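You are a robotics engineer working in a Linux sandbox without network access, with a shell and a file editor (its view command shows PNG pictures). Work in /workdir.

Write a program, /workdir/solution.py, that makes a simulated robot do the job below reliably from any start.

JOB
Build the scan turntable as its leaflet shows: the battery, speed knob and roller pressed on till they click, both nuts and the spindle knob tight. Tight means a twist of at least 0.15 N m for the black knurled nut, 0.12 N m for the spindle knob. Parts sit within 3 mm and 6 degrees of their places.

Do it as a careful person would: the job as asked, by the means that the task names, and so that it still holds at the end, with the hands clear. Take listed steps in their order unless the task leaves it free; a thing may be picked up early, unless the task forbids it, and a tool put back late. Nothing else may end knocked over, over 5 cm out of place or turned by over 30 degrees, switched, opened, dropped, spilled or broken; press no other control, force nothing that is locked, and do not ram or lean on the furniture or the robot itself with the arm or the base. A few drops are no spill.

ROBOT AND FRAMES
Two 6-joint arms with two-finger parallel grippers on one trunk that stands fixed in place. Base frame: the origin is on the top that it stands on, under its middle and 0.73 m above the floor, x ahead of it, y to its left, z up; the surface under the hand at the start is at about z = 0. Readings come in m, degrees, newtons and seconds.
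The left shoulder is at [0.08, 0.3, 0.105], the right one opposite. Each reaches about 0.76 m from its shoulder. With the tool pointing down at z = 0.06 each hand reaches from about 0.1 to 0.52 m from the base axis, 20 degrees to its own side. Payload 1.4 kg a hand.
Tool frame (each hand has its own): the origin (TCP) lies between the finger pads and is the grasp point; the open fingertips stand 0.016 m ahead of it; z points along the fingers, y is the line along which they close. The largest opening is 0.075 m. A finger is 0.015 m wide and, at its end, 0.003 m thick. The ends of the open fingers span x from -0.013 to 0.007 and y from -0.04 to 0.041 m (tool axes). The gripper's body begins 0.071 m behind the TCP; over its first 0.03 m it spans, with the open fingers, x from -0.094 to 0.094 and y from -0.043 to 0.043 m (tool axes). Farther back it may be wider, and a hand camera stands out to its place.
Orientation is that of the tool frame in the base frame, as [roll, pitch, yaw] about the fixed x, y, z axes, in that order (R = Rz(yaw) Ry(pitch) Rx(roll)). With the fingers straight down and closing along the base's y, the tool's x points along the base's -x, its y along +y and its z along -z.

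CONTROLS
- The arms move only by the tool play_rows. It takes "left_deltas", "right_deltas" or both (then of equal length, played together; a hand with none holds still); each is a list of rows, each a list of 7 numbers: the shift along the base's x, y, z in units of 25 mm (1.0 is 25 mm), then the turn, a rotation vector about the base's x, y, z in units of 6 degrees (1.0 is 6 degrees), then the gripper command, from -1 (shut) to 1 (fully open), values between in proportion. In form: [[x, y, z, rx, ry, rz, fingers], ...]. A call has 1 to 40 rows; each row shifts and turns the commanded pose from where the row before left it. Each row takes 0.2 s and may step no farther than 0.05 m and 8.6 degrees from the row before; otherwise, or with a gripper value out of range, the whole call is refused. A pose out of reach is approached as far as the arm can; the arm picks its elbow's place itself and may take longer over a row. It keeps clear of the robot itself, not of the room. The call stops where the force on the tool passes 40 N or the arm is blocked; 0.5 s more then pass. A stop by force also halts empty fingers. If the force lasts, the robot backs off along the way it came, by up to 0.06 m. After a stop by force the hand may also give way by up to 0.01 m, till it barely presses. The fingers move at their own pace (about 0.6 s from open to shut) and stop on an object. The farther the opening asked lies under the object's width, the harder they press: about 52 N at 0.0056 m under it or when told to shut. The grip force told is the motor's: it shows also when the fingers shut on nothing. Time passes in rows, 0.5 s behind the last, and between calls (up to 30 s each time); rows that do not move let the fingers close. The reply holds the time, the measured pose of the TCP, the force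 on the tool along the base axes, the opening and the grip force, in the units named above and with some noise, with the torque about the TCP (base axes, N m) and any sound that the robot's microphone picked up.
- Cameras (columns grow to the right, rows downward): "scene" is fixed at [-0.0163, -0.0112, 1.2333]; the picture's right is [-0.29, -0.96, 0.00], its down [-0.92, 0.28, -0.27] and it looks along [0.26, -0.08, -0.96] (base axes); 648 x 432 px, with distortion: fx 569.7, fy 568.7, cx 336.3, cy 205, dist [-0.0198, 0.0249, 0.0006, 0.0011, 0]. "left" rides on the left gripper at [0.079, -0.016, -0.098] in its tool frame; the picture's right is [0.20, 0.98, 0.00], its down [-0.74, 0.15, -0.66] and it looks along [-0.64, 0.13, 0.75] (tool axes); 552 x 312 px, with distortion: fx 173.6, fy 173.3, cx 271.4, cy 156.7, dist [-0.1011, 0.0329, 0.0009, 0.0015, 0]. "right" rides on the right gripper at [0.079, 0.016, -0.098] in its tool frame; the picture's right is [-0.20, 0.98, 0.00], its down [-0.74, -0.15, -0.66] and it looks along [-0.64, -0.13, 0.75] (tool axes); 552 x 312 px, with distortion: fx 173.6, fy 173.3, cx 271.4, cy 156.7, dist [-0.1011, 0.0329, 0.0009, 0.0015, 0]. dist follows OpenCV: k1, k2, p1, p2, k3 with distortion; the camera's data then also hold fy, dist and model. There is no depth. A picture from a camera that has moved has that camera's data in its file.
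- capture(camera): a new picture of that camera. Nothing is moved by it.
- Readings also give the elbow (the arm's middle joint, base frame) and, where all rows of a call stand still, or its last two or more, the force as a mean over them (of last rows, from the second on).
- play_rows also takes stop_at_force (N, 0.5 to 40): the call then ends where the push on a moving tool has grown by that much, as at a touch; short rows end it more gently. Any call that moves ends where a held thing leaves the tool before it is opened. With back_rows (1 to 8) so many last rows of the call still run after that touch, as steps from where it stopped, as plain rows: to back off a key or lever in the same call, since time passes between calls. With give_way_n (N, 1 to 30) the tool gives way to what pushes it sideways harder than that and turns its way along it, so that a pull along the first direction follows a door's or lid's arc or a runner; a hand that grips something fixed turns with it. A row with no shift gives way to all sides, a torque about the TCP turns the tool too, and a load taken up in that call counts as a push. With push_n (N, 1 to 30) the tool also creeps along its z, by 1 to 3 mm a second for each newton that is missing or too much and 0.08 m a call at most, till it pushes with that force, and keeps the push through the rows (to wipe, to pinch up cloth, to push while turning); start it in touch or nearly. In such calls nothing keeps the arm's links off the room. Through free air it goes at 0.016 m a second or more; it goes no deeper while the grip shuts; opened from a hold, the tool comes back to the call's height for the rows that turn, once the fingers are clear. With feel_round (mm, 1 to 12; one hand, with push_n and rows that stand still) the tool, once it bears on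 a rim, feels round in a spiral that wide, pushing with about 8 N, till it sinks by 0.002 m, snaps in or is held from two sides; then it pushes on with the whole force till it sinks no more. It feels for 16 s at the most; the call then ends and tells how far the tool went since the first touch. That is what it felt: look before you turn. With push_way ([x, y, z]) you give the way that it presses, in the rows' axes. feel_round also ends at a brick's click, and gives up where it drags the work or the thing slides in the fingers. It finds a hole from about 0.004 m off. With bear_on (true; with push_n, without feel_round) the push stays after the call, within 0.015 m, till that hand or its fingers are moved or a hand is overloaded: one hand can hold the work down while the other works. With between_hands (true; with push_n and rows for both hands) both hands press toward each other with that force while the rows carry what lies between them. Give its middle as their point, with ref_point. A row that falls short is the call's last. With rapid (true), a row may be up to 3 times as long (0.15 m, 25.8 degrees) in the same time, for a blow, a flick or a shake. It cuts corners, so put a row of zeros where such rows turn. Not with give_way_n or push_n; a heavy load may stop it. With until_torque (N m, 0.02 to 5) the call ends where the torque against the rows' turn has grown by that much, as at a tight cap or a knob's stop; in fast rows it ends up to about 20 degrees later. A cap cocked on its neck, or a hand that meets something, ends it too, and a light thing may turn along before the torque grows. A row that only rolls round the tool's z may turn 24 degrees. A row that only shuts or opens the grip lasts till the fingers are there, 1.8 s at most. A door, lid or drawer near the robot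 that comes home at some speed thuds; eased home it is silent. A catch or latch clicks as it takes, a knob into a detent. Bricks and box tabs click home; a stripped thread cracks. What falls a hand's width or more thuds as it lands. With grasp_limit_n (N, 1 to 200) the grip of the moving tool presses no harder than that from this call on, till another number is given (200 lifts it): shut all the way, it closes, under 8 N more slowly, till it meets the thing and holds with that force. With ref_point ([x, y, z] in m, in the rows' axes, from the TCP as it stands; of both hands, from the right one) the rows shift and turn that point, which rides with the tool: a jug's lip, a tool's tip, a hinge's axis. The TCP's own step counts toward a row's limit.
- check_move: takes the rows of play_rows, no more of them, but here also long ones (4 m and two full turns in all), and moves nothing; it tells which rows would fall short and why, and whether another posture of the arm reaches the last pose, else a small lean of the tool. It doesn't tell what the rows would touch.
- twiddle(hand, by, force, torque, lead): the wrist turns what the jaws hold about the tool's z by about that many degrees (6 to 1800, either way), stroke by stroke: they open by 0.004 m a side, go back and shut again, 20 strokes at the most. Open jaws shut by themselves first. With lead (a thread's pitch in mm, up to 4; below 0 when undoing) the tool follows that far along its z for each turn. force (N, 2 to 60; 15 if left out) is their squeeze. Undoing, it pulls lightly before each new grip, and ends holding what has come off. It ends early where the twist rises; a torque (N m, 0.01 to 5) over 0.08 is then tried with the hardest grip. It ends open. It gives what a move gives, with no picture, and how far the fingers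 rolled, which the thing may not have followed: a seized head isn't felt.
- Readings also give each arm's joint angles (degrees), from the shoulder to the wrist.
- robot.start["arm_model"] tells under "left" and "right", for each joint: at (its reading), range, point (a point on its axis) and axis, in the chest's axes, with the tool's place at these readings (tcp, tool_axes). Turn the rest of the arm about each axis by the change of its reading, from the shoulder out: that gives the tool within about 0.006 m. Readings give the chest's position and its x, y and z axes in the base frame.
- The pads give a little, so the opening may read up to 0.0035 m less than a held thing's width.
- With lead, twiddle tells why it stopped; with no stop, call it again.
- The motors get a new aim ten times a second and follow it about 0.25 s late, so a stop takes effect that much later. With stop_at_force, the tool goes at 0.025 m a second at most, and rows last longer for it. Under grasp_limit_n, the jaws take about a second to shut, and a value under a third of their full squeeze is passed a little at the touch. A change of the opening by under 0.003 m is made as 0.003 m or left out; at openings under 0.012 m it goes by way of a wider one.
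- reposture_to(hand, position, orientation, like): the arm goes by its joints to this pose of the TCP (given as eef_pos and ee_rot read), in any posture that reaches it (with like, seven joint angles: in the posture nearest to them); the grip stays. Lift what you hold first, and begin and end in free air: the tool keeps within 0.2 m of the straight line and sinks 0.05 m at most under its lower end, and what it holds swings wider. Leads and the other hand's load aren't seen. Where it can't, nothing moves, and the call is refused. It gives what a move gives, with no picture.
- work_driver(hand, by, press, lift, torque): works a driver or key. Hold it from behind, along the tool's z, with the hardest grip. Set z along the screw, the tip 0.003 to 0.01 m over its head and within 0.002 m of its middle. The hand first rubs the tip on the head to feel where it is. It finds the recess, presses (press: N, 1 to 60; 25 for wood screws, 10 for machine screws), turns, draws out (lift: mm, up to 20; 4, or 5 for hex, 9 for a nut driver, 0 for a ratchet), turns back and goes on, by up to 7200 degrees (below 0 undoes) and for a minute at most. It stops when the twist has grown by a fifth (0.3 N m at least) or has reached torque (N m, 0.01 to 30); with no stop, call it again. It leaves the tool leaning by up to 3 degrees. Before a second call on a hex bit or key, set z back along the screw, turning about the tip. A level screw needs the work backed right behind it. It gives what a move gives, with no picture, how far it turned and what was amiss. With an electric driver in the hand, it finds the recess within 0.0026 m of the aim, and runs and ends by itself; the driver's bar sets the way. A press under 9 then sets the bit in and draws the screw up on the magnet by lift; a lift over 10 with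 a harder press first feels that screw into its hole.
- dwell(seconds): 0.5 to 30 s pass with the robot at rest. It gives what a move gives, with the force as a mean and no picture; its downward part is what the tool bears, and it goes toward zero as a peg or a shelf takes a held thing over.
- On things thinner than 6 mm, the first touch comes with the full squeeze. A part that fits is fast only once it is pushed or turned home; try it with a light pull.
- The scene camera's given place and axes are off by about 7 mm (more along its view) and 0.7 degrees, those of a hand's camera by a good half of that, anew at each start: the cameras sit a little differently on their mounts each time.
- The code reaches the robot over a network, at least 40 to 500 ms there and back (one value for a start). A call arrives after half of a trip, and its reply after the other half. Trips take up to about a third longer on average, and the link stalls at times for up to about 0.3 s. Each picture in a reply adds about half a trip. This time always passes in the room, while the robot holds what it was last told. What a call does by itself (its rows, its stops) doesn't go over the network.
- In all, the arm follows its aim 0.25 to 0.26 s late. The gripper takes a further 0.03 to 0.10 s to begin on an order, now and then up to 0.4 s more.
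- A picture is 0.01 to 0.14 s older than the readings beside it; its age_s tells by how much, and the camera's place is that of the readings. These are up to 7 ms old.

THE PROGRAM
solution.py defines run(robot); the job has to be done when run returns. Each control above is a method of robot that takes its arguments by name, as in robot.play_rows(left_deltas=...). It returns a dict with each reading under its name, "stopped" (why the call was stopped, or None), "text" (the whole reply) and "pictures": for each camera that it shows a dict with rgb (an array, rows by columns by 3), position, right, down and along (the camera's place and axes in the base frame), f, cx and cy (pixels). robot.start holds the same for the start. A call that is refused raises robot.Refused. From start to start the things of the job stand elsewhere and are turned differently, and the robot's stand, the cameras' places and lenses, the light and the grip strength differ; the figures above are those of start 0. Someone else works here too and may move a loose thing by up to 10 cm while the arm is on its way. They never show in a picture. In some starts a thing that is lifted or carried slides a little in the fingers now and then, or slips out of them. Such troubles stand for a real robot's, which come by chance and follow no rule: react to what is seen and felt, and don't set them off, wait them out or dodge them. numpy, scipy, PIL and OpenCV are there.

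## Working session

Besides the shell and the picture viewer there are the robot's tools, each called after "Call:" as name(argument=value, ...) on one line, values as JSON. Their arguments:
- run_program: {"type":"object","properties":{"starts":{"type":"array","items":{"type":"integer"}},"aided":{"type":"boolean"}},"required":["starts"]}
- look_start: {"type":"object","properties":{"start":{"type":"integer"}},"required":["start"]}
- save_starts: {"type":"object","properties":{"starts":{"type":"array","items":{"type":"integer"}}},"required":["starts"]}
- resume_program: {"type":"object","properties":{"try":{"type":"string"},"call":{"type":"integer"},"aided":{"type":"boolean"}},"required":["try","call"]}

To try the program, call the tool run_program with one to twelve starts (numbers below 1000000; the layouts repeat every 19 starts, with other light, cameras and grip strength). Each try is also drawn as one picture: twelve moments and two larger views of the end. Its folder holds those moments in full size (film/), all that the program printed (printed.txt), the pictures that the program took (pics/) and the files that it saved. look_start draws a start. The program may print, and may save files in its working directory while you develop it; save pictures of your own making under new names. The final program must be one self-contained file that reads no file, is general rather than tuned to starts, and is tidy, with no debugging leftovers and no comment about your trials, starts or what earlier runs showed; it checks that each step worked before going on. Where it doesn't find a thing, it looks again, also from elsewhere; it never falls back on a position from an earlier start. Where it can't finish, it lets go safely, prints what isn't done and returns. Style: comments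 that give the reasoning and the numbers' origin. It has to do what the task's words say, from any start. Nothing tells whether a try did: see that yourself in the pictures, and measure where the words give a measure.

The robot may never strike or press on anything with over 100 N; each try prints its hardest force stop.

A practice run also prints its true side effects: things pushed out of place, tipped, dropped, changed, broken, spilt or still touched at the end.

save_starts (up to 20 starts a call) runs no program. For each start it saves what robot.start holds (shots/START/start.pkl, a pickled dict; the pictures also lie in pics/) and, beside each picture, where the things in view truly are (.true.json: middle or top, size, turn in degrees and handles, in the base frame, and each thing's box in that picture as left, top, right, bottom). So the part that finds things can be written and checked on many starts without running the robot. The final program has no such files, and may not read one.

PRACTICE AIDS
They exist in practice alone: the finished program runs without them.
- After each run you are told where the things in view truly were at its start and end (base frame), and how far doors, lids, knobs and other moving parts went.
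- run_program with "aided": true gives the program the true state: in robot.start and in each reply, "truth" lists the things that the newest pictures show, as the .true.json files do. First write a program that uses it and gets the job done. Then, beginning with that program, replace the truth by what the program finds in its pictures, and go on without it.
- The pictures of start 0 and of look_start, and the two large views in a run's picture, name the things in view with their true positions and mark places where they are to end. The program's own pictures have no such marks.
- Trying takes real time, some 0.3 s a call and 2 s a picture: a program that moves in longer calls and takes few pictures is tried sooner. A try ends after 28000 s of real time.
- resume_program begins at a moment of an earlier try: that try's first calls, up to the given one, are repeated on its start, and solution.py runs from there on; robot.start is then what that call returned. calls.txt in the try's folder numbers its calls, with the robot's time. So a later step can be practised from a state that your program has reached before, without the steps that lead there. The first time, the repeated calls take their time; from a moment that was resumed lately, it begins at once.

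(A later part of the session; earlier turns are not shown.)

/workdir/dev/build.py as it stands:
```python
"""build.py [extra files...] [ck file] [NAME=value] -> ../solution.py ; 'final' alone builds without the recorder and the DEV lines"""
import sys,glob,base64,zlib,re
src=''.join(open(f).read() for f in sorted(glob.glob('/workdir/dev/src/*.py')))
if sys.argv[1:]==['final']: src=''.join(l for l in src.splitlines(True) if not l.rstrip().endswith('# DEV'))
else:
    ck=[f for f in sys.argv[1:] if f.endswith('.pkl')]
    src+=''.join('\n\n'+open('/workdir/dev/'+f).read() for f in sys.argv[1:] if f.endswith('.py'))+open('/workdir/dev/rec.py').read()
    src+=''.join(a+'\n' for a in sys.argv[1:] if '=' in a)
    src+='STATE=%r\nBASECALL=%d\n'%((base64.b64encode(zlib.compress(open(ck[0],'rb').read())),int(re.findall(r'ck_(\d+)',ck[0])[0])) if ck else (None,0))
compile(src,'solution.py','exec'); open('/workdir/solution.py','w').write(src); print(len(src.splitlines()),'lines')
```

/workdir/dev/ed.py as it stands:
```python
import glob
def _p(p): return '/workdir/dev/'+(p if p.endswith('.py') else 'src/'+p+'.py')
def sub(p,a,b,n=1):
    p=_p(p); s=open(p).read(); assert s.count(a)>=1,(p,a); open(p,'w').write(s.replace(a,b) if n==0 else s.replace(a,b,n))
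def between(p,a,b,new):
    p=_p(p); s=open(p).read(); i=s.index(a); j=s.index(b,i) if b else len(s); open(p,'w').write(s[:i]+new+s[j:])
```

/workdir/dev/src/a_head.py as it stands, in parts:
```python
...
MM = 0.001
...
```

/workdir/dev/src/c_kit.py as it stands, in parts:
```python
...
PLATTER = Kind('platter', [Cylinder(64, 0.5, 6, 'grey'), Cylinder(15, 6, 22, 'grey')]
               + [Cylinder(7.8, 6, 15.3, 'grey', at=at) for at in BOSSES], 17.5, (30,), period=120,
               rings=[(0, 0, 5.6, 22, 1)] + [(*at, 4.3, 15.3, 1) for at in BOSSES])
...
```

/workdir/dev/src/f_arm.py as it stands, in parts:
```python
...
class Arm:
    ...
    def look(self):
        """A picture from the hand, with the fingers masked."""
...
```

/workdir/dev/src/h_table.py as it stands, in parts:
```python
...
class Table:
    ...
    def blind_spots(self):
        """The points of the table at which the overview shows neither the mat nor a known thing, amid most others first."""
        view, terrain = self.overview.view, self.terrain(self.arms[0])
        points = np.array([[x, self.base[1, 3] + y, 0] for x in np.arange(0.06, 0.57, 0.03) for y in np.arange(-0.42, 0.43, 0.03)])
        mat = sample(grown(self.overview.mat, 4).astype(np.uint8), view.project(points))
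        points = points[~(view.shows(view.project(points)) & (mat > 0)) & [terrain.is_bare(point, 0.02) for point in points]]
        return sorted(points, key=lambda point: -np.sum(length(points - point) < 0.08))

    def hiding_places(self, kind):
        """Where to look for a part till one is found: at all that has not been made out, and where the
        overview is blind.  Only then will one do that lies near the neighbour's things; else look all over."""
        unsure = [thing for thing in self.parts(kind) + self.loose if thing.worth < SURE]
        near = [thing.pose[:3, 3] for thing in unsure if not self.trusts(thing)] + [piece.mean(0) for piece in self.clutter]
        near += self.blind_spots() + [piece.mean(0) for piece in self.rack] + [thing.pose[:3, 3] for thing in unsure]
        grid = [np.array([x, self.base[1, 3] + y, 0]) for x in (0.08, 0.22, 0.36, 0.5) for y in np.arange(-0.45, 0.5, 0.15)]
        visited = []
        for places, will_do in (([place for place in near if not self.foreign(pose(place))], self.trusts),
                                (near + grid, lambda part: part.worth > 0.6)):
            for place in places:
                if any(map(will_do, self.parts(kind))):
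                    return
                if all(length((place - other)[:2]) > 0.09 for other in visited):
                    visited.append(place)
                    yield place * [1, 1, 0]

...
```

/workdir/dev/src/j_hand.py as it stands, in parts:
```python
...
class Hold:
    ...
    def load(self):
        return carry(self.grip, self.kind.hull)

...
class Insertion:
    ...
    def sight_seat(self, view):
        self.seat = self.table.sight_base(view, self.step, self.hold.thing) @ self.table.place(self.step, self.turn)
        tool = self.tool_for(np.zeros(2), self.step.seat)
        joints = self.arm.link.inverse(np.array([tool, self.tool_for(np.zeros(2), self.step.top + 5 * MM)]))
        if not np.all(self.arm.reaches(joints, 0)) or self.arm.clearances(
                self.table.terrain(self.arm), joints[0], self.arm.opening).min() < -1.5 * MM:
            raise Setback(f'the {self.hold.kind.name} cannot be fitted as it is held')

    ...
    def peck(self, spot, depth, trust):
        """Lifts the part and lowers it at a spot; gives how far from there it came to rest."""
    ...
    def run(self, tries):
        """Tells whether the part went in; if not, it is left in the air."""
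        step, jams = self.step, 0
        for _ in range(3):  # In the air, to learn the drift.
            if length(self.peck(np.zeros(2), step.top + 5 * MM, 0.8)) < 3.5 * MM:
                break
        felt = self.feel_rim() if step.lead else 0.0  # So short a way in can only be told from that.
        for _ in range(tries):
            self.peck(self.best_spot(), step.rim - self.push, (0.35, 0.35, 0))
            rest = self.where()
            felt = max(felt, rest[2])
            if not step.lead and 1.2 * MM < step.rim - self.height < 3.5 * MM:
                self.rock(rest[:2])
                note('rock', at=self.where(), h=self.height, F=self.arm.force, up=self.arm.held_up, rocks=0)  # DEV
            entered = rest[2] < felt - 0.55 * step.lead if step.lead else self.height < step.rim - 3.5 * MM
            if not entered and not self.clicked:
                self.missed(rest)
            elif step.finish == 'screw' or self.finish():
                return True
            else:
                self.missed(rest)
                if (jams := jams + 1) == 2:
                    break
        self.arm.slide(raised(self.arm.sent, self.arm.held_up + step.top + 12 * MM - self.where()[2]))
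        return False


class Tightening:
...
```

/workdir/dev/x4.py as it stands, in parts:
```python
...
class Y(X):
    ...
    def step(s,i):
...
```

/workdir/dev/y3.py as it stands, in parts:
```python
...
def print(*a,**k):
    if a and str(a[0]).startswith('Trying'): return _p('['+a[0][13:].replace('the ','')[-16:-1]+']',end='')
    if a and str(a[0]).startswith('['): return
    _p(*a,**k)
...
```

```bash
cd /workdir/dev; cat > /tmp/x.py <<'E'
from ed import *
sub('j_hand','''                if (jams := jams + 1) == 2:
                    break
''','''                if (jams := jams + 1) == 2:
                    break
            if step.host is PLATTER:  # A miss may have turned it.
                self.peck(np.zeros(2), step.top + 8 * MM, 0)
                self.sight_seat(self.arm.look())
''')
sub('h_table','np.arange(0.06, 0.57, 0.03)','np.arange(0.06, 0.64, 0.03)')
sub('h_table','for x in (0.08, 0.22, 0.36, 0.5)','for x in (0.1, 0.26, 0.42, 0.57)')
E
PYTHONPATH=. python /tmp/x.py; cat src/a_head.py src/c_kit.py
```

```text
"""Builds the scan turntable as its leaflet shows."""

import collections
import copy
import functools
import itertools

import cv2
import numpy as np
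from scipy import ndimage
from scipy.optimize import least_squares
from scipy.spatial import ConvexHull
from scipy.spatial.transform import Rotation

MM = 0.001
DEG = np.pi / 180
UP = np.array([0.0, 0.0, 1.0])
RANDOM = np.random.default_rng(0)


class Setback(Exception):
    """Something did not go as planned; the step has to be taken up anew."""


# ---------------------------------------------------------------------------
# Poses: 4 x 4 matrices; all helpers also take stacks of them.
# ---------------------------------------------------------------------------

def turn(vector):
    """Rotation matrix of a rotation vector."""
    vector = np.asarray(vector, float)
    flat = Rotation.from_rotvec(vector.reshape(-1, 3)).as_matrix()
    return flat.reshape(vector.shape[:-1] + (3, 3))


def turn_vector(matrix):
    """Rotation vector of a rotation matrix."""
    flat = Rotation.from_matrix(matrix.reshape(-1, 3, 3)).as_rotvec()
    return flat.reshape(matrix.shape[:-1])


def about(axis, angle):
    """Rotation about the x, y or z axis (0, 1, 2)."""
    return turn(np.asarray(angle, float)[..., None] * np.eye(3)[axis])


def pose(position=(0, 0, 0), rotation=np.eye(3)):
    position = np.asarray(position, float)
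    out = np.zeros(np.broadcast_shapes(position.shape[:-1], rotation.shape[:-2]) + (4, 4))
    out[..., :3, :3], out[..., :3, 3], out[..., 3, 3] = rotation, position, 1
    return out


def standing(x, y, yaw=0.0, z=0.0):
    """Pose of an upright thing."""
    return pose(np.stack(np.broadcast_arrays(x, y, z), -1), about(2, yaw))


def inverse(t):
    back = np.swapaxes(t[..., :3, :3], -1, -2)
    return pose(-(back @ t[..., :3, 3:])[..., 0], back)


def carry(t, points):
    """Points (n x 3) taken through a pose, or through each pose of a stack."""
    return points @ np.swapaxes(t[..., :3, :3], -1, -2) + t[..., None, :3, 3]


def shifted(t, shift):
    return pose(t[..., :3, 3] + shift, t[..., :3, :3])


def raised(t, height):
    return shifted(t, np.asarray(height)[..., None] * UP)


def nudged(t, step):
    """The pose shifted by step[:3] and turned about its own origin by step[3:]."""
    return pose(t[..., :3, 3] + step[..., :3], turn(step[..., 3:]) @ t[..., :3, :3])


def gap(a, b):
    """The step that nudges pose b into pose a."""
    spin = turn_vector(a[..., :3, :3] @ np.swapaxes(b[..., :3, :3], -1, -2))
    return np.concatenate([a[..., :3, 3] - b[..., :3, 3], spin], -1)


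def yaw_of(t):
    return np.arctan2(t[..., 1, 0], t[..., 0, 0])


def levelled(t, z=0.0):
    """The upright pose at this height that is nearest to a pose."""
    return standing(*t[:2, 3], yaw_of(t), z)


def lean_of(t):
    """Angle between a pose's z axis and the vertical."""
    return np.arccos(np.clip(t[..., 2, 2], -1, 1))


def wrapped(angle, period=2 * np.pi):
    return (angle + period / 2) % period - period / 2


def length(v):
    return np.linalg.norm(v, axis=-1)


def unit(v):
    return v / (length(v)[..., None] + 1e-12)


def lever(arm):
    """Matrix that turns a step about one point into the same step about a point `arm` from it."""
    out = np.eye(6)
    out[:3, 3:] = np.cross(np.eye(3), arm).T
    return out


def spread(shift, spin, axes=np.eye(3), arm=np.zeros(3)):
    """Covariance of a step, from the standard deviations of a shift along and a turn about these
    axes; the step is taken about a point `arm` from the middle of that turn."""
    root = lever(arm) @ np.kron(np.eye(2), axes) * np.r_[np.broadcast_to(shift, 3), np.broadcast_to(spin, 3)]
    return root @ root.T


def from_line(points, start, end):
    """Distances of points from the straight piece between two others."""
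    off, run = points - start[..., None, :], (end - start)[..., None, :]
    return length(off - np.clip((off * run).sum(-1) / ((run * run).sum(-1) + 1e-12), 0, 1)[..., None] * run)


# ---------------------------------------------------------------------------
# The kit.  Sizes were measured by fitting these shapes to close pictures from all sides.
# ---------------------------------------------------------------------------

def thirds(radius, middle=0.0):
    return [(middle + radius * np.cos(a), radius * np.sin(a)) for a in np.radians([0, 120, 240])]


# Places on the base plate, whose x runs from the battery's end to the turntable's (mm).
FRAME, PINS, MOTOR_RING, AXLE, SPINDLE = (-88.6, 38), (-88.8, -34.5), (-29.6, 0), (1.2, 0), (52, 0)
STUDS = [(-29.6, -43.1), (-29.6, 43.1)]
POST_RINGS = thirds(48.2, SPINDLE[0])
PLATE = 13.5


def stepped_pin(at, *steps):
    """A pin on the plate, from the radius and the top of each of its steps."""
    lows = [PLATE] + [top for _, top in steps]
    return [Cylinder(radius, low, top, 'metal', at=at) for (radius, top), low in zip(steps, lows)]


BASE = Shape(
    [Box((250, 140), 2.7, PLATE, 'dark', sign=1), Cylinder(17.3, PLATE, 25.2, 'metal', at=MOTOR_RING, sign=-1)]
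    + [Cylinder(2.2, PLATE, 21, 'yellow', at=(PINS[0] + x, PINS[1]), sign=-1) for x in (-14, 14)]
    + [Cylinder(13.3, PLATE, 25.1, 'metal', at=at, sign=-1) for at in POST_RINGS]
    + [solid for at in STUDS for solid in stepped_pin(at, (6.4, 58), (2.7, 76.8))]
    + stepped_pin(AXLE, (6.7, 43.4), (3.9, 61.3)) + stepped_pin(SPINDLE, (9.1, 43.6), (5, 87.6), (2.4, 97.2)),
    rings=[(*MOTOR_RING, 14.1, 25.2, 1)] + [(*at, 9.3, 25.1, 1) for at in POST_RINGS],
    frames=[(*FRAME, 61.2, 39.5, 18.7, -1), (*FRAME, 53.4, 31.9, 18.7, 1)], pitch=3)


class Kind(Shape):
    """A kind of part.  It is gripped `level` above its foot, across one of its `widths` (along
    its y and, if there are two, along its x), or anyhow if the grip is `round`.  Turned by
    `period` degrees it is the same.  Some have much the same outline upside down (`flip`), and only a bore,
    a print or a ball on the `marked` end (-1 for the foot, 1 for the top) tells the difference."""

    def __init__(self, name, solids, level, widths, round=True, period=15, marked=0, **marks):
        super().__init__(solids, **marks)
        self.marked, self.ends = marked, {-1: self.pieces[0][:, 2].min(), 1: self.pieces[0][:, 2].max()}
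        self.flip = pose(sum(self.ends.values()) * UP, about(1, np.pi))
        self.name, self.level, self.period = name, level * MM, period
        self.grips = {yaw: widths[0] * MM for yaw in range(0, 360, 15)} if round else {
            yaw + half: width * MM for yaw, width in zip((0, 90), widths) for half in (0, 180) if width}
        # The turns in which it is looked for; a long thing takes finer ones.
        self.upright = standing(0, 0, np.arange(0, period, 15 if self.radius > 0.04 else 30) * DEG)
        # The lines about which it may tip over, and the postures in which it stays; a flat part doesn't stay on edge.
        self.sides = range(0, period, 30 if round else 90)
        lying = [min((self.resting(yaw, lean) for lean in range(84, 97)), key=lambda rest: carry(rest, self.middle[None])[0, 2])
                 for yaw in self.sides]
        self.rests = [np.eye(4)] + lying * bool(self.height > 0.6 * np.ptp(self.hull[:, :2], axis=0).min())
        # The leans from which it safely falls back on its foot.
        topples = np.arctan2(np.ptp(self.pieces[0][:, :2], axis=0).min(), self.height) / DEG
        self.tips = [lean for lean in range(-30, 31, 15) if abs(lean) <= max(0, topples - 18)]

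    def resting(self, yaw, lean):
        """The part on the table, tipped by `lean` about the line along which grips of this yaw close."""
        rotation = about(1, lean * DEG) @ about(2, -yaw * DEG)
        return pose(-(rotation @ self.middle) * [1, 1, 0] - (self.hull @ rotation[2]).min() * UP, rotation)


CONTROLLER = Kind('speed controller', [Box((45.7, 35.6), 0.6, 17.5, 'blue'), Cylinder(5.7, 17.5, 20.4, 'metal'),
                                       Cylinder(2.8, 20.4, 30.3, 'metal')], 12.5, (36, 46), round=False, period=180)
BATTERY = Kind('battery', [Box((51.4, 29.4), 0.8, 19, 'green')], 15.5, (30, 52), round=False, period=180, marked=1,
               patches=[Box((42, 15), 19, 19, 'print')])
MOTOR = Kind('motor', [Cylinder(13.1, 0, 12.1, 'mirror'), Cylinder(13.2, 12.1, 23.3, 'copper'),
                       Cylinder(13.2, 23.3, 26.5, 'metal'), Cylinder(1.9, 26.5, 37.9, 'metal')], 24, (26,))
SPEED_KNOB = Kind('speed knob', [Cylinder(9.8, 0.5, 14.5, 'white')], 9, (20,), marked=-1)
ROLLER = Kind('roller', [Cylinder(7.9, 0.4, 11.8, 'orange')], 9, (16,), marked=-1)
IDLER = Kind('idler', [Cylinder(22.2, 0.8, 11.8, 'black')], 9, (44,),
             rings=[(0, 0, 17.3, 11.8, -1), (0, 0, 5, 11.8, 1)], patches=[Cylinder(17.3, 11.8, 11.8, 'yellow')])
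DRUM = Kind('drum', [Cylinder(28.2, 1, 12.1, 'white'), Cylinder(16.1, 12.1, 22.1, 'white')], 20.5, (32,),
            rings=[(0, 0, 5.6, 22.1, 1)])
POST = Kind('ball post', [Cylinder(8.85, 0.3, 44.1, 'dark'), Ball(5.45, 46.9, 'chrome')], 33, (18,), marked=1)
BRIDGE = Kind('bridge', [Box((25.8, 110.3), 0, 10.1, 'red')], 8.5, (0, 26), round=False, period=180,
              rings=[(0, y, 4.1, 10.1, 1) for _, y in STUDS])
NUT = Kind('nut', [Cylinder(7, 0, 4, 'black'), Cylinder(10.9, 4, 15.8, 'black')], 12, (22,), rings=[(0, 0, 3.1, 15.8, 1)])
BOSSES = thirds(48)
PLATTER = Kind('platter', [Cylinder(64, 0.5, 6, 'grey'), Cylinder(15, 6, 22, 'grey')]
               + [Cylinder(7.8, 6, 15.3, 'grey', at=at) for at in BOSSES], 17.5, (30,), period=120,
               rings=[(0, 0, 5.6, 22, 1)] + [(*at, 4.3, 15.3, 1) for at in BOSSES])
SPINDLE_KNOB = Kind('spindle knob', [Cylinder(16.7, 0.5, 14, 'mirror'), Cylinder(16.5, 14, 15, 'metal')], 9, (33,), marked=-1)
PEG = Kind('marker peg', [Cylinder(3.8, 0.2, 9, 'blue'), Cylinder(6.25, 9, 31, 'blue'), Ball(7.75, 36.1, 'white')], 27, (15,))


class Step:
    """A part and its place, `at` (mm) on the base or on the part that is its `host`.  Heights are
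    of the part's foot above the table: it meets nothing above `top`, is reckoned at `rim` when it
    bears on the pin or the hole's mouth, goes in from up to `play` off, and ends at `seat`.  Some
    go in by only a short `lead` before they have to be pressed or screwed."""

    def __init__(self, kind, at, top, rim, seat, play, finish=None, host=None, lead=0):
        self.kind, self.at, self.finish, self.host = kind, np.array(at) * MM, finish, host
        self.top, self.rim, self.seat, self.play, self.lead = np.array([top, rim, seat, play, lead]) * MM


# The leaflet's steps, in its order.
STEPS = [Step(CONTROLLER, PINS, 22, 21.2, 14, 0.9),
         Step(BATTERY, FRAME, 20.5, 18.6, 14, 1.3, 'click', lead=3),
         Step(MOTOR, MOTOR_RING, 26.5, 25.2, 14, 1.5),
         Step(SPEED_KNOB, (0, 0), 45, 44, 35, 0.9, 'click', CONTROLLER),
         Step(ROLLER, (0, 0), 53.5, 53.0, 44, 0.9, 'click', MOTOR),
         Step(IDLER, AXLE, 61.5, 60.4, 44, 1.1),
         Step(DRUM, SPINDLE, 97, 87, 44, 1.3),
         *[Step(POST, at, 26.5, 25.1, 14, 1.2) for at in POST_RINGS],
         Step(BRIDGE, MOTOR_RING, 77, 75.8, 58, 1.5),
         *[Step(NUT, at, 77, 76.3, 68, 1.5, 'screw', lead=2.8) for at in STUDS],
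         Step(PLATTER, SPINDLE, 97, 87, 66, 1.3),
         Step(SPINDLE_KNOB, SPINDLE, 97, 96.7, 89.5, 1.5, 'screw', lead=2),
         *[Step(PEG, at, 82.5, 81.2, 72, 1.0, host=PLATTER) for at in BOSSES]]
KINDS = list(dict.fromkeys(step.kind for step in STEPS))
```

```bash
cd /workdir/dev; python - <<'E'
import json,glob,numpy as np
P=[]
for st in range(19):
    T=[]
    for s in (st,)+tuple(k for k in list(range(100,119))+list(range(200,219)) if k%19==st):
        for f in glob.glob(f'../shots/{s}/pics/*.true.json'): T+=json.load(open(f))['things']
    b=[t for t in T if 'turntable base' in t['name']][0]
    names=('speed controller','battery pack','can motor','speed knob','drive roller','idler wheel','drum wheel','ball post','motor bridge','black knurled nut','scan platter','spindle knob','marker peg')
    Q=np.array([t['centre'] for t in T if t['name'] in names])
    print(st,np.round(b['centre'][:2],2),'x',Q[:,0].min().round(2),Q[:,0].max().round(2),'dy',(Q[:,1].min()-b['centre'][1]).round(2),(Q[:,1].max()-b['centre'][1]).round(2))
E
```

```text
0 [ 0.41 -0.22] x 0.1 0.52 dy -0.38 0.32
1 [ 0.4  -0.06] x 0.1 0.52 dy -0.34 0.38
2 [ 0.41 -0.1 ] x 0.14 0.64 dy -0.31 0.32
3 [ 0.36 -0.08] x 0.1 0.46 dy -0.37 0.36
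4 [ 0.41 -0.04] x 0.13 0.59 dy -0.35 0.34
5 [ 0.41 -0.04] x 0.11 0.56 dy -0.37 0.37
6 [0.4 0. ] x 0.1 0.55 dy -0.34 0.4
7 [ 0.41 -0.06] x 0.15 0.56 dy -0.36 0.36
8 [ 0.44 -0.06] x 0.13 0.48 dy -0.39 0.37
9 [0.4 0. ] x 0.14 0.55 dy -0.39 0.26
10 [ 0.41 -0.1 ] x 0.09 0.61 dy -0.3 0.4
11 [ 0.41 -0.04] x 0.1 0.52 dy -0.36 0.37
12 [ 0.4  -0.01] x 0.16 0.49 dy -0.35 0.42
13 [ 0.38 -0.06] x 0.09 0.51 dy -0.39 0.3
14 [ 0.41 -0.04] x 0.14 0.6 dy -0.36 0.32
15 [ 0.41 -0.24] x 0.14 0.6 dy -0.28 0.34
16 [ 0.44 -0.14] x 0.11 0.51 dy -0.36 0.32
17 [ 0.41 -0.15] x 0.14 0.54 dy -0.3 0.35
18 [ 0.4  -0.06] x 0.12 0.52 dy -0.34 0.37
```

Call:
save_starts(starts=[300,301,302,303,304,305,306,307,308,309,310,311,312,313,314,315,316,317,318,319])

```text
shots/300: start.pkl, pics/000_scene.true.json, pics/000_right.true.json, pics/000_left.true.json
shots/301: start.pkl, pics/000_scene.true.json, pics/000_right.true.json, pics/000_left.true.json
shots/302: start.pkl, pics/000_scene.true.json, pics/000_right.true.json, pics/000_left.true.json
shots/303: start.pkl, pics/000_scene.true.json, pics/000_right.true.json, pics/000_left.true.json
shots/304: start.pkl, pics/000_scene.true.json, pics/000_right.true.json, pics/000_left.true.json
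shots/305: start.pkl, pics/000_scene.true.json, pics/000_right.true.json, pics/000_left.true.json
shots/306: start.pkl, pics/000_scene.true.json, pics/000_right.true.json, pics/000_left.true.json
shots/307: start.pkl, pics/000_scene.true.json, pics/000_right.true.json, pics/000_left.true.json
shots/308: start.pkl, pics/000_scene.true.json, pics/000_right.true.json, pics/000_left.true.json
shots/309: start.pkl, pics/000_scene.true.json, pics/000_right.true.json, pics/000_left.true.json
shots/310: start.pkl, pics/000_scene.true.json, pics/000_right.true.json, pics/000_left.true.json
shots/311: start.pkl, pics/000_scene.true.json, pics/000_right.true.json, pics/000_left.true.json
shots/312: start.pkl, pics/000_scene.true.json, pics/000_right.true.json, pics/000_left.true.json
shots/313: start.pkl, pics/000_scene.true.json, pics/000_right.true.json, pics/000_left.true.json
shots/314: start.pkl, pics/000_scene.true.json, pics/000_right.true.json, pics/000_left.true.json
shots/315: start.pkl, pics/000_scene.true.json, pics/000_right.true.json, pics/000_left.true.json
shots/316: start.pkl, pics/000_scene.true.json, pics/000_right.true.json, pics/000_left.true.json
shots/317: start.pkl, pics/000_scene.true.json, pics/000_right.true.json, pics/000_left.true.json
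shots/318: start.pkl, pics/000_scene.true.json, pics/000_right.true.json, pics/000_left.true.json
shots/319: start.pkl, pics/000_scene.true.json, pics/000_right.true.json, pics/000_left.true.json
```

Call:
save_starts(starts=[320,321,322,323,324,325,326,327,328,329,330,331,332,333,334,335,336,337,338,339])

```text
shots/320: start.pkl, pics/000_scene.true.json, pics/000_right.true.json, pics/000_left.true.json
shots/321: start.pkl, pics/000_scene.true.json, pics/000_right.true.json, pics/000_left.true.json
shots/322: start.pkl, pics/000_scene.true.json, pics/000_right.true.json, pics/000_left.true.json
shots/323: start.pkl, pics/000_scene.true.json, pics/000_right.true.json, pics/000_left.true.json
shots/324: start.pkl, pics/000_scene.true.json, pics/000_right.true.json, pics/000_left.true.json
shots/325: start.pkl, pics/000_scene.true.json, pics/000_right.true.json, pics/000_left.true.json
shots/326: start.pkl, pics/000_scene.true.json, pics/000_right.true.json, pics/000_left.true.json
shots/327: start.pkl, pics/000_scene.true.json, pics/000_right.true.json, pics/000_left.true.json
shots/328: start.pkl, pics/000_scene.true.json, pics/000_right.true.json, pics/000_left.true.json
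shots/329: start.pkl, pics/000_scene.true.json, pics/000_right.true.json, pics/000_left.true.json
shots/330: start.pkl, pics/000_scene.true.json, pics/000_right.true.json, pics/000_left.true.json
shots/331: start.pkl, pics/000_scene.true.json, pics/000_right.true.json, pics/000_left.true.json
shots/332: start.pkl, pics/000_scene.true.json, pics/000_right.true.json, pics/000_left.true.json
shots/333: start.pkl, pics/000_scene.true.json, pics/000_right.true.json, pics/000_left.true.json
shots/334: start.pkl, pics/000_scene.true.json, pics/000_right.true.json, pics/000_left.true.json
shots/335: start.pkl, pics/000_scene.true.json, pics/000_right.true.json, pics/000_left.true.json
shots/336: start.pkl, pics/000_scene.true.json, pics/000_right.true.json, pics/000_left.true.json
shots/337: start.pkl, pics/000_scene.true.json, pics/000_right.true.json, pics/000_left.true.json
shots/338: start.pkl, pics/000_scene.true.json, pics/000_right.true.json, pics/000_left.true.json
shots/339: start.pkl, pics/000_scene.true.json, pics/000_right.true.json, pics/000_left.true.json
```

Call:
save_starts(starts=[340,341,342,343,344,345,346,347,348,349,350,351,352,353,354,355,356,357,358,359])

```text
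shots/340: start.pkl, pics/000_scene.true.json, pics/000_right.true.json, pics/000_left.true.json
shots/341: start.pkl, pics/000_scene.true.json, pics/000_right.true.json, pics/000_left.true.json
shots/342: start.pkl, pics/000_scene.true.json, pics/000_right.true.json, pics/000_left.true.json
shots/343: start.pkl, pics/000_scene.true.json, pics/000_right.true.json, pics/000_left.true.json
shots/344: start.pkl, pics/000_scene.true.json, pics/000_right.true.json, pics/000_left.true.json
shots/345: start.pkl, pics/000_scene.true.json, pics/000_right.true.json, pics/000_left.true.json
shots/346: start.pkl, pics/000_scene.true.json, pics/000_right.true.json, pics/000_left.true.json
shots/347: start.pkl, pics/000_scene.true.json, pics/000_right.true.json, pics/000_left.true.json
shots/348: start.pkl, pics/000_scene.true.json, pics/000_right.true.json, pics/000_left.true.json
shots/349: start.pkl, pics/000_scene.true.json, pics/000_right.true.json, pics/000_left.true.json
shots/350: start.pkl, pics/000_scene.true.json, pics/000_right.true.json, pics/000_left.true.json
shots/351: start.pkl, pics/000_scene.true.json, pics/000_right.true.json, pics/000_left.true.json
shots/352: start.pkl, pics/000_scene.true.json, pics/000_right.true.json, pics/000_left.true.json
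shots/353: start.pkl, pics/000_scene.true.json, pics/000_right.true.json, pics/000_left.true.json
shots/354: start.pkl, pics/000_scene.true.json, pics/000_right.true.json, pics/000_left.true.json
shots/355: start.pkl, pics/000_scene.true.json, pics/000_right.true.json, pics/000_left.true.json
shots/356: start.pkl, pics/000_scene.true.json, pics/000_right.true.json, pics/000_left.true.json
shots/357: start.pkl, pics/000_scene.true.json, pics/000_right.true.json, pics/000_left.true.json
shots/358: start.pkl, pics/000_scene.true.json, pics/000_right.true.json, pics/000_left.true.json
shots/359: start.pkl, pics/000_scene.true.json, pics/000_right.true.json, pics/000_left.true.json
```

```bash
cd /workdir/dev; python - <<'E'
import pickle,numpy as np,cv2
from PIL import Image
L=[]
for s in range(300,360):
    S=pickle.load(open(f'../shots/{s}/start.pkl','rb')); P=S['pictures']; p=P['scene']
    def st(im):
        g=im.astype(np.float32); m=(g[...,1]>1.15*g[...,0])&(g[...,1]>g[...,2]*1.03)
        c=np.median(g[m],0) if m.any() else np.zeros(3)
        n=np.median(np.abs(g[...,1]-cv2.GaussianBlur(g[...,1],(0,0),1))[m]) if m.any() else 0
        return c,n,(g.min(2)>250).mean()
    L.append((s,np.round(p['position'],2),round(p['f']),[st(P[k]['rgb']) for k in('scene','left','right')]))
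for s,pos,f,Z in L:
    odd=abs(pos[1])>.42 or pos[2]<.95 or pos[0]>.15 or pos[0]<-.25
    G=[z[0][1] for z in Z]
    if odd or min(G)<105 or max(G)>190 or max(z[1] for z in Z)>2.2: print(s,pos,f,[(z[0].round().astype(int).tolist(),round(float(z[1]),1)) for z in Z],'ODD' if odd else '')
E
```

```text
300 [-0.07  0.01  1.47] 590 [([88, 135, 121], 3.9), ([87, 132, 124], 0.5), ([100, 149, 141], 1.3)] 
301 [-0.67 -1.17  1.16] 590 [([80, 124, 119], 0.7), ([76, 108, 98], 1.1), ([75, 112, 106], 0.7)] ODD
302 [ 0.01 -0.15  1.09] 494 [([69, 111, 106], 1.4), ([58, 94, 90], 0.7), ([65, 103, 98], 1.2)] 
303 [-0.88  1.31  1.46] 590 [([76, 129, 124], 0.7), ([72, 118, 105], 1.7), ([82, 130, 124], 0.8)] ODD
304 [ 0.02 -0.16  1.26] 508 [([76, 114, 108], 0.5), ([65, 98, 93], 0.8), ([75, 107, 99], 0.8)] 
305 [-0.06 -0.43  1.38] 590 [([88, 134, 127], 0.6), ([74, 111, 103], 0.6), ([80, 121, 115], 0.8)] ODD
306 [ 0.04 -0.05  1.11] 590 [([78, 120, 111], 1.9), ([106, 149, 127], 4.6), ([82, 126, 122], 1.0)] 
307 [-0.   -0.2   1.09] 460 [([89, 130, 121], 1.2), ([67, 98, 91], 1.0), ([78, 118, 112], 0.8)] 
309 [-0.02 -0.25  1.35] 590 [([78, 113, 102], 1.1), ([77, 118, 107], 0.6), ([66, 96, 87], 0.7)] 
312 [-0.13 -0.04  1.46] 590 [([100, 142, 131], 1.1), ([68, 99, 91], 1.2), ([100, 140, 127], 0.8)] 
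313 [0.1  0.19 1.09] 467 [([82, 119, 112], 1.0), ([66, 104, 99], 1.1), ([80, 125, 119], 1.3)] 
316 [ 0.06 -0.16  1.08] 444 [([95, 138, 129], 1.1), ([74, 130, 105], 2.7), ([89, 137, 130], 0.6)] 
318 [-0.43  1.05  1.31] 590 [([86, 125, 113], 1.2), ([79, 118, 110], 0.7), ([81, 129, 123], 0.6)] ODD
320 [-0.13  0.33  0.94] 590 [([86, 129, 121], 0.7), ([74, 113, 106], 0.5), ([68, 100, 95], 1.2)] ODD
323 [-0.11 -0.46  1.56] 590 [([84, 120, 107], 0.6), ([68, 98, 89], 0.7), ([73, 107, 96], 0.7)] ODD
325 [ 0.03 -0.14  1.1 ] 590 [([80, 114, 104], 0.6), ([65, 95, 87], 1.2), ([84, 119, 106], 0.9)] 
328 [-0.42 -0.8   0.8 ] 590 [([92, 138, 122], 1.1), ([76, 109, 92], 0.5), ([75, 111, 96], 0.6)] ODD
331 [-0.27 -0.01  1.42] 590 [([92, 131, 118], 1.2), ([80, 116, 108], 0.5), ([81, 120, 110], 0.5)] ODD
332 [-0.19  0.65  1.17] 590 [([73, 110, 104], 1.1), ([78, 118, 96], 3.5), ([60, 93, 88], 0.5)] ODD
333 [-0.01 -0.06  1.17] 584 [([82, 133, 127], 0.6), ([79, 121, 112], 0.6), ([69, 103, 97], 0.5)] 
339 [-0.3   0.41  0.77] 590 [([97, 137, 119], 1.4), ([98, 142, 125], 0.5), ([88, 124, 110], 0.5)] ODD
340 [ 0.07 -0.17  1.1 ] 479 [([72, 112, 105], 0.9), ([73, 109, 102], 0.5), ([59, 91, 86], 0.6)] 
342 [-0.22 -0.53  1.51] 590 [([85, 124, 117], 1.1), ([93, 133, 122], 0.5), ([81, 110, 95], 0.6)] ODD
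350 [ 0.07 -0.12  1.15] 474 [([73, 111, 99], 0.8), ([67, 105, 97], 0.7), ([73, 101, 95], 2.3)] 
351 [-0.08  0.82  1.08] 590 [([81, 124, 116], 1.2), ([79, 118, 110], 0.8), ([92, 136, 125], 0.6)] ODD
356 [-0.08 -0.02  0.63] 344 [([105, 156, 148], 1.2), ([82, 127, 122], 0.5), ([91, 131, 120], 1.2)] ODD
357 [-0.28 -0.92  0.42] 568 [([98, 142, 130], 1.5), ([86, 123, 114], 0.5), ([91, 134, 125], 0.8)] ODD
358 [-0.11  0.42  0.89] 584 [([81, 117, 105], 1.0), ([77, 111, 99], 0.6), ([87, 129, 116], 0.5)] ODD
359 [ 0.04 -0.12  1.1 ] 494 [([76, 116, 109], 0.9), ([79, 122, 115], 1.3), ([61, 93, 89], 0.6)] 
```

```bash
cd /workdir/dev; python - <<'E'
from PIL import Image
import numpy as np
fs=[f'../shots/{s}/pics/000_scene.png' for s in (301,303,328,356,357,300)]
ims=[np.asarray(Image.open(f).convert('RGB')) for f in fs]
M=np.vstack([np.hstack(ims[i:i+2]) for i in (0,2,4)])
Image.fromarray(M).save('/workdir/v/a.png')
E
python build.py y1.py TRIES=8; timeout 300 python mock.py 301 356 2>&1 | tail -12
```

```text
2657 lines
== start 301
54 ller rr p2 m90; 103 tery r p3; 128 otor r p2 m90; 152 knob r p2; 177 ller r p2; 202 dler r p2 m90; 226 drum r p2 m90; 252 post r p2 m90; 276 post r p2 m90; 300 post r p2 m90; 324 idge lr p2 m90; 369 nut r p3 s18 T0.55; 496 nut r p3 s18 T0.55; 623 tter r p2 m90; 648 knob r p3 s18 T0.55; 775  peg r p2 q-0.0 m90; 803  peg r p2 q-0.0 m90; 831  peg r p2 q-0.0 m90; wall 18 calls 861 sim 0
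== start 356
54 ller l p2 m90; 81 tery l p3; 106 otor r p2 m90; 130 knob l p2; 155 ller r p2; [191 0] route lacks 4
180 dler l p2 m90; 204 drum r p2 m90; 230 post r p2 m90; 254 post r p2 m90; 278 post r p2 m90; 302 idge l p2 m90; 326 nut r p3 s18 T0.55; 453 nut rr p3 s20 T0.55; 614 tter r p2 m90; 639 knob r p3 s18 T0.55; [766 0] route lacks 5
766  peg r p2 q-0.0 m90; 794  peg r p2 q-0.0 m90; 822  peg r p2 q-0.0 m90; wall 17 calls 852 sim 0
```

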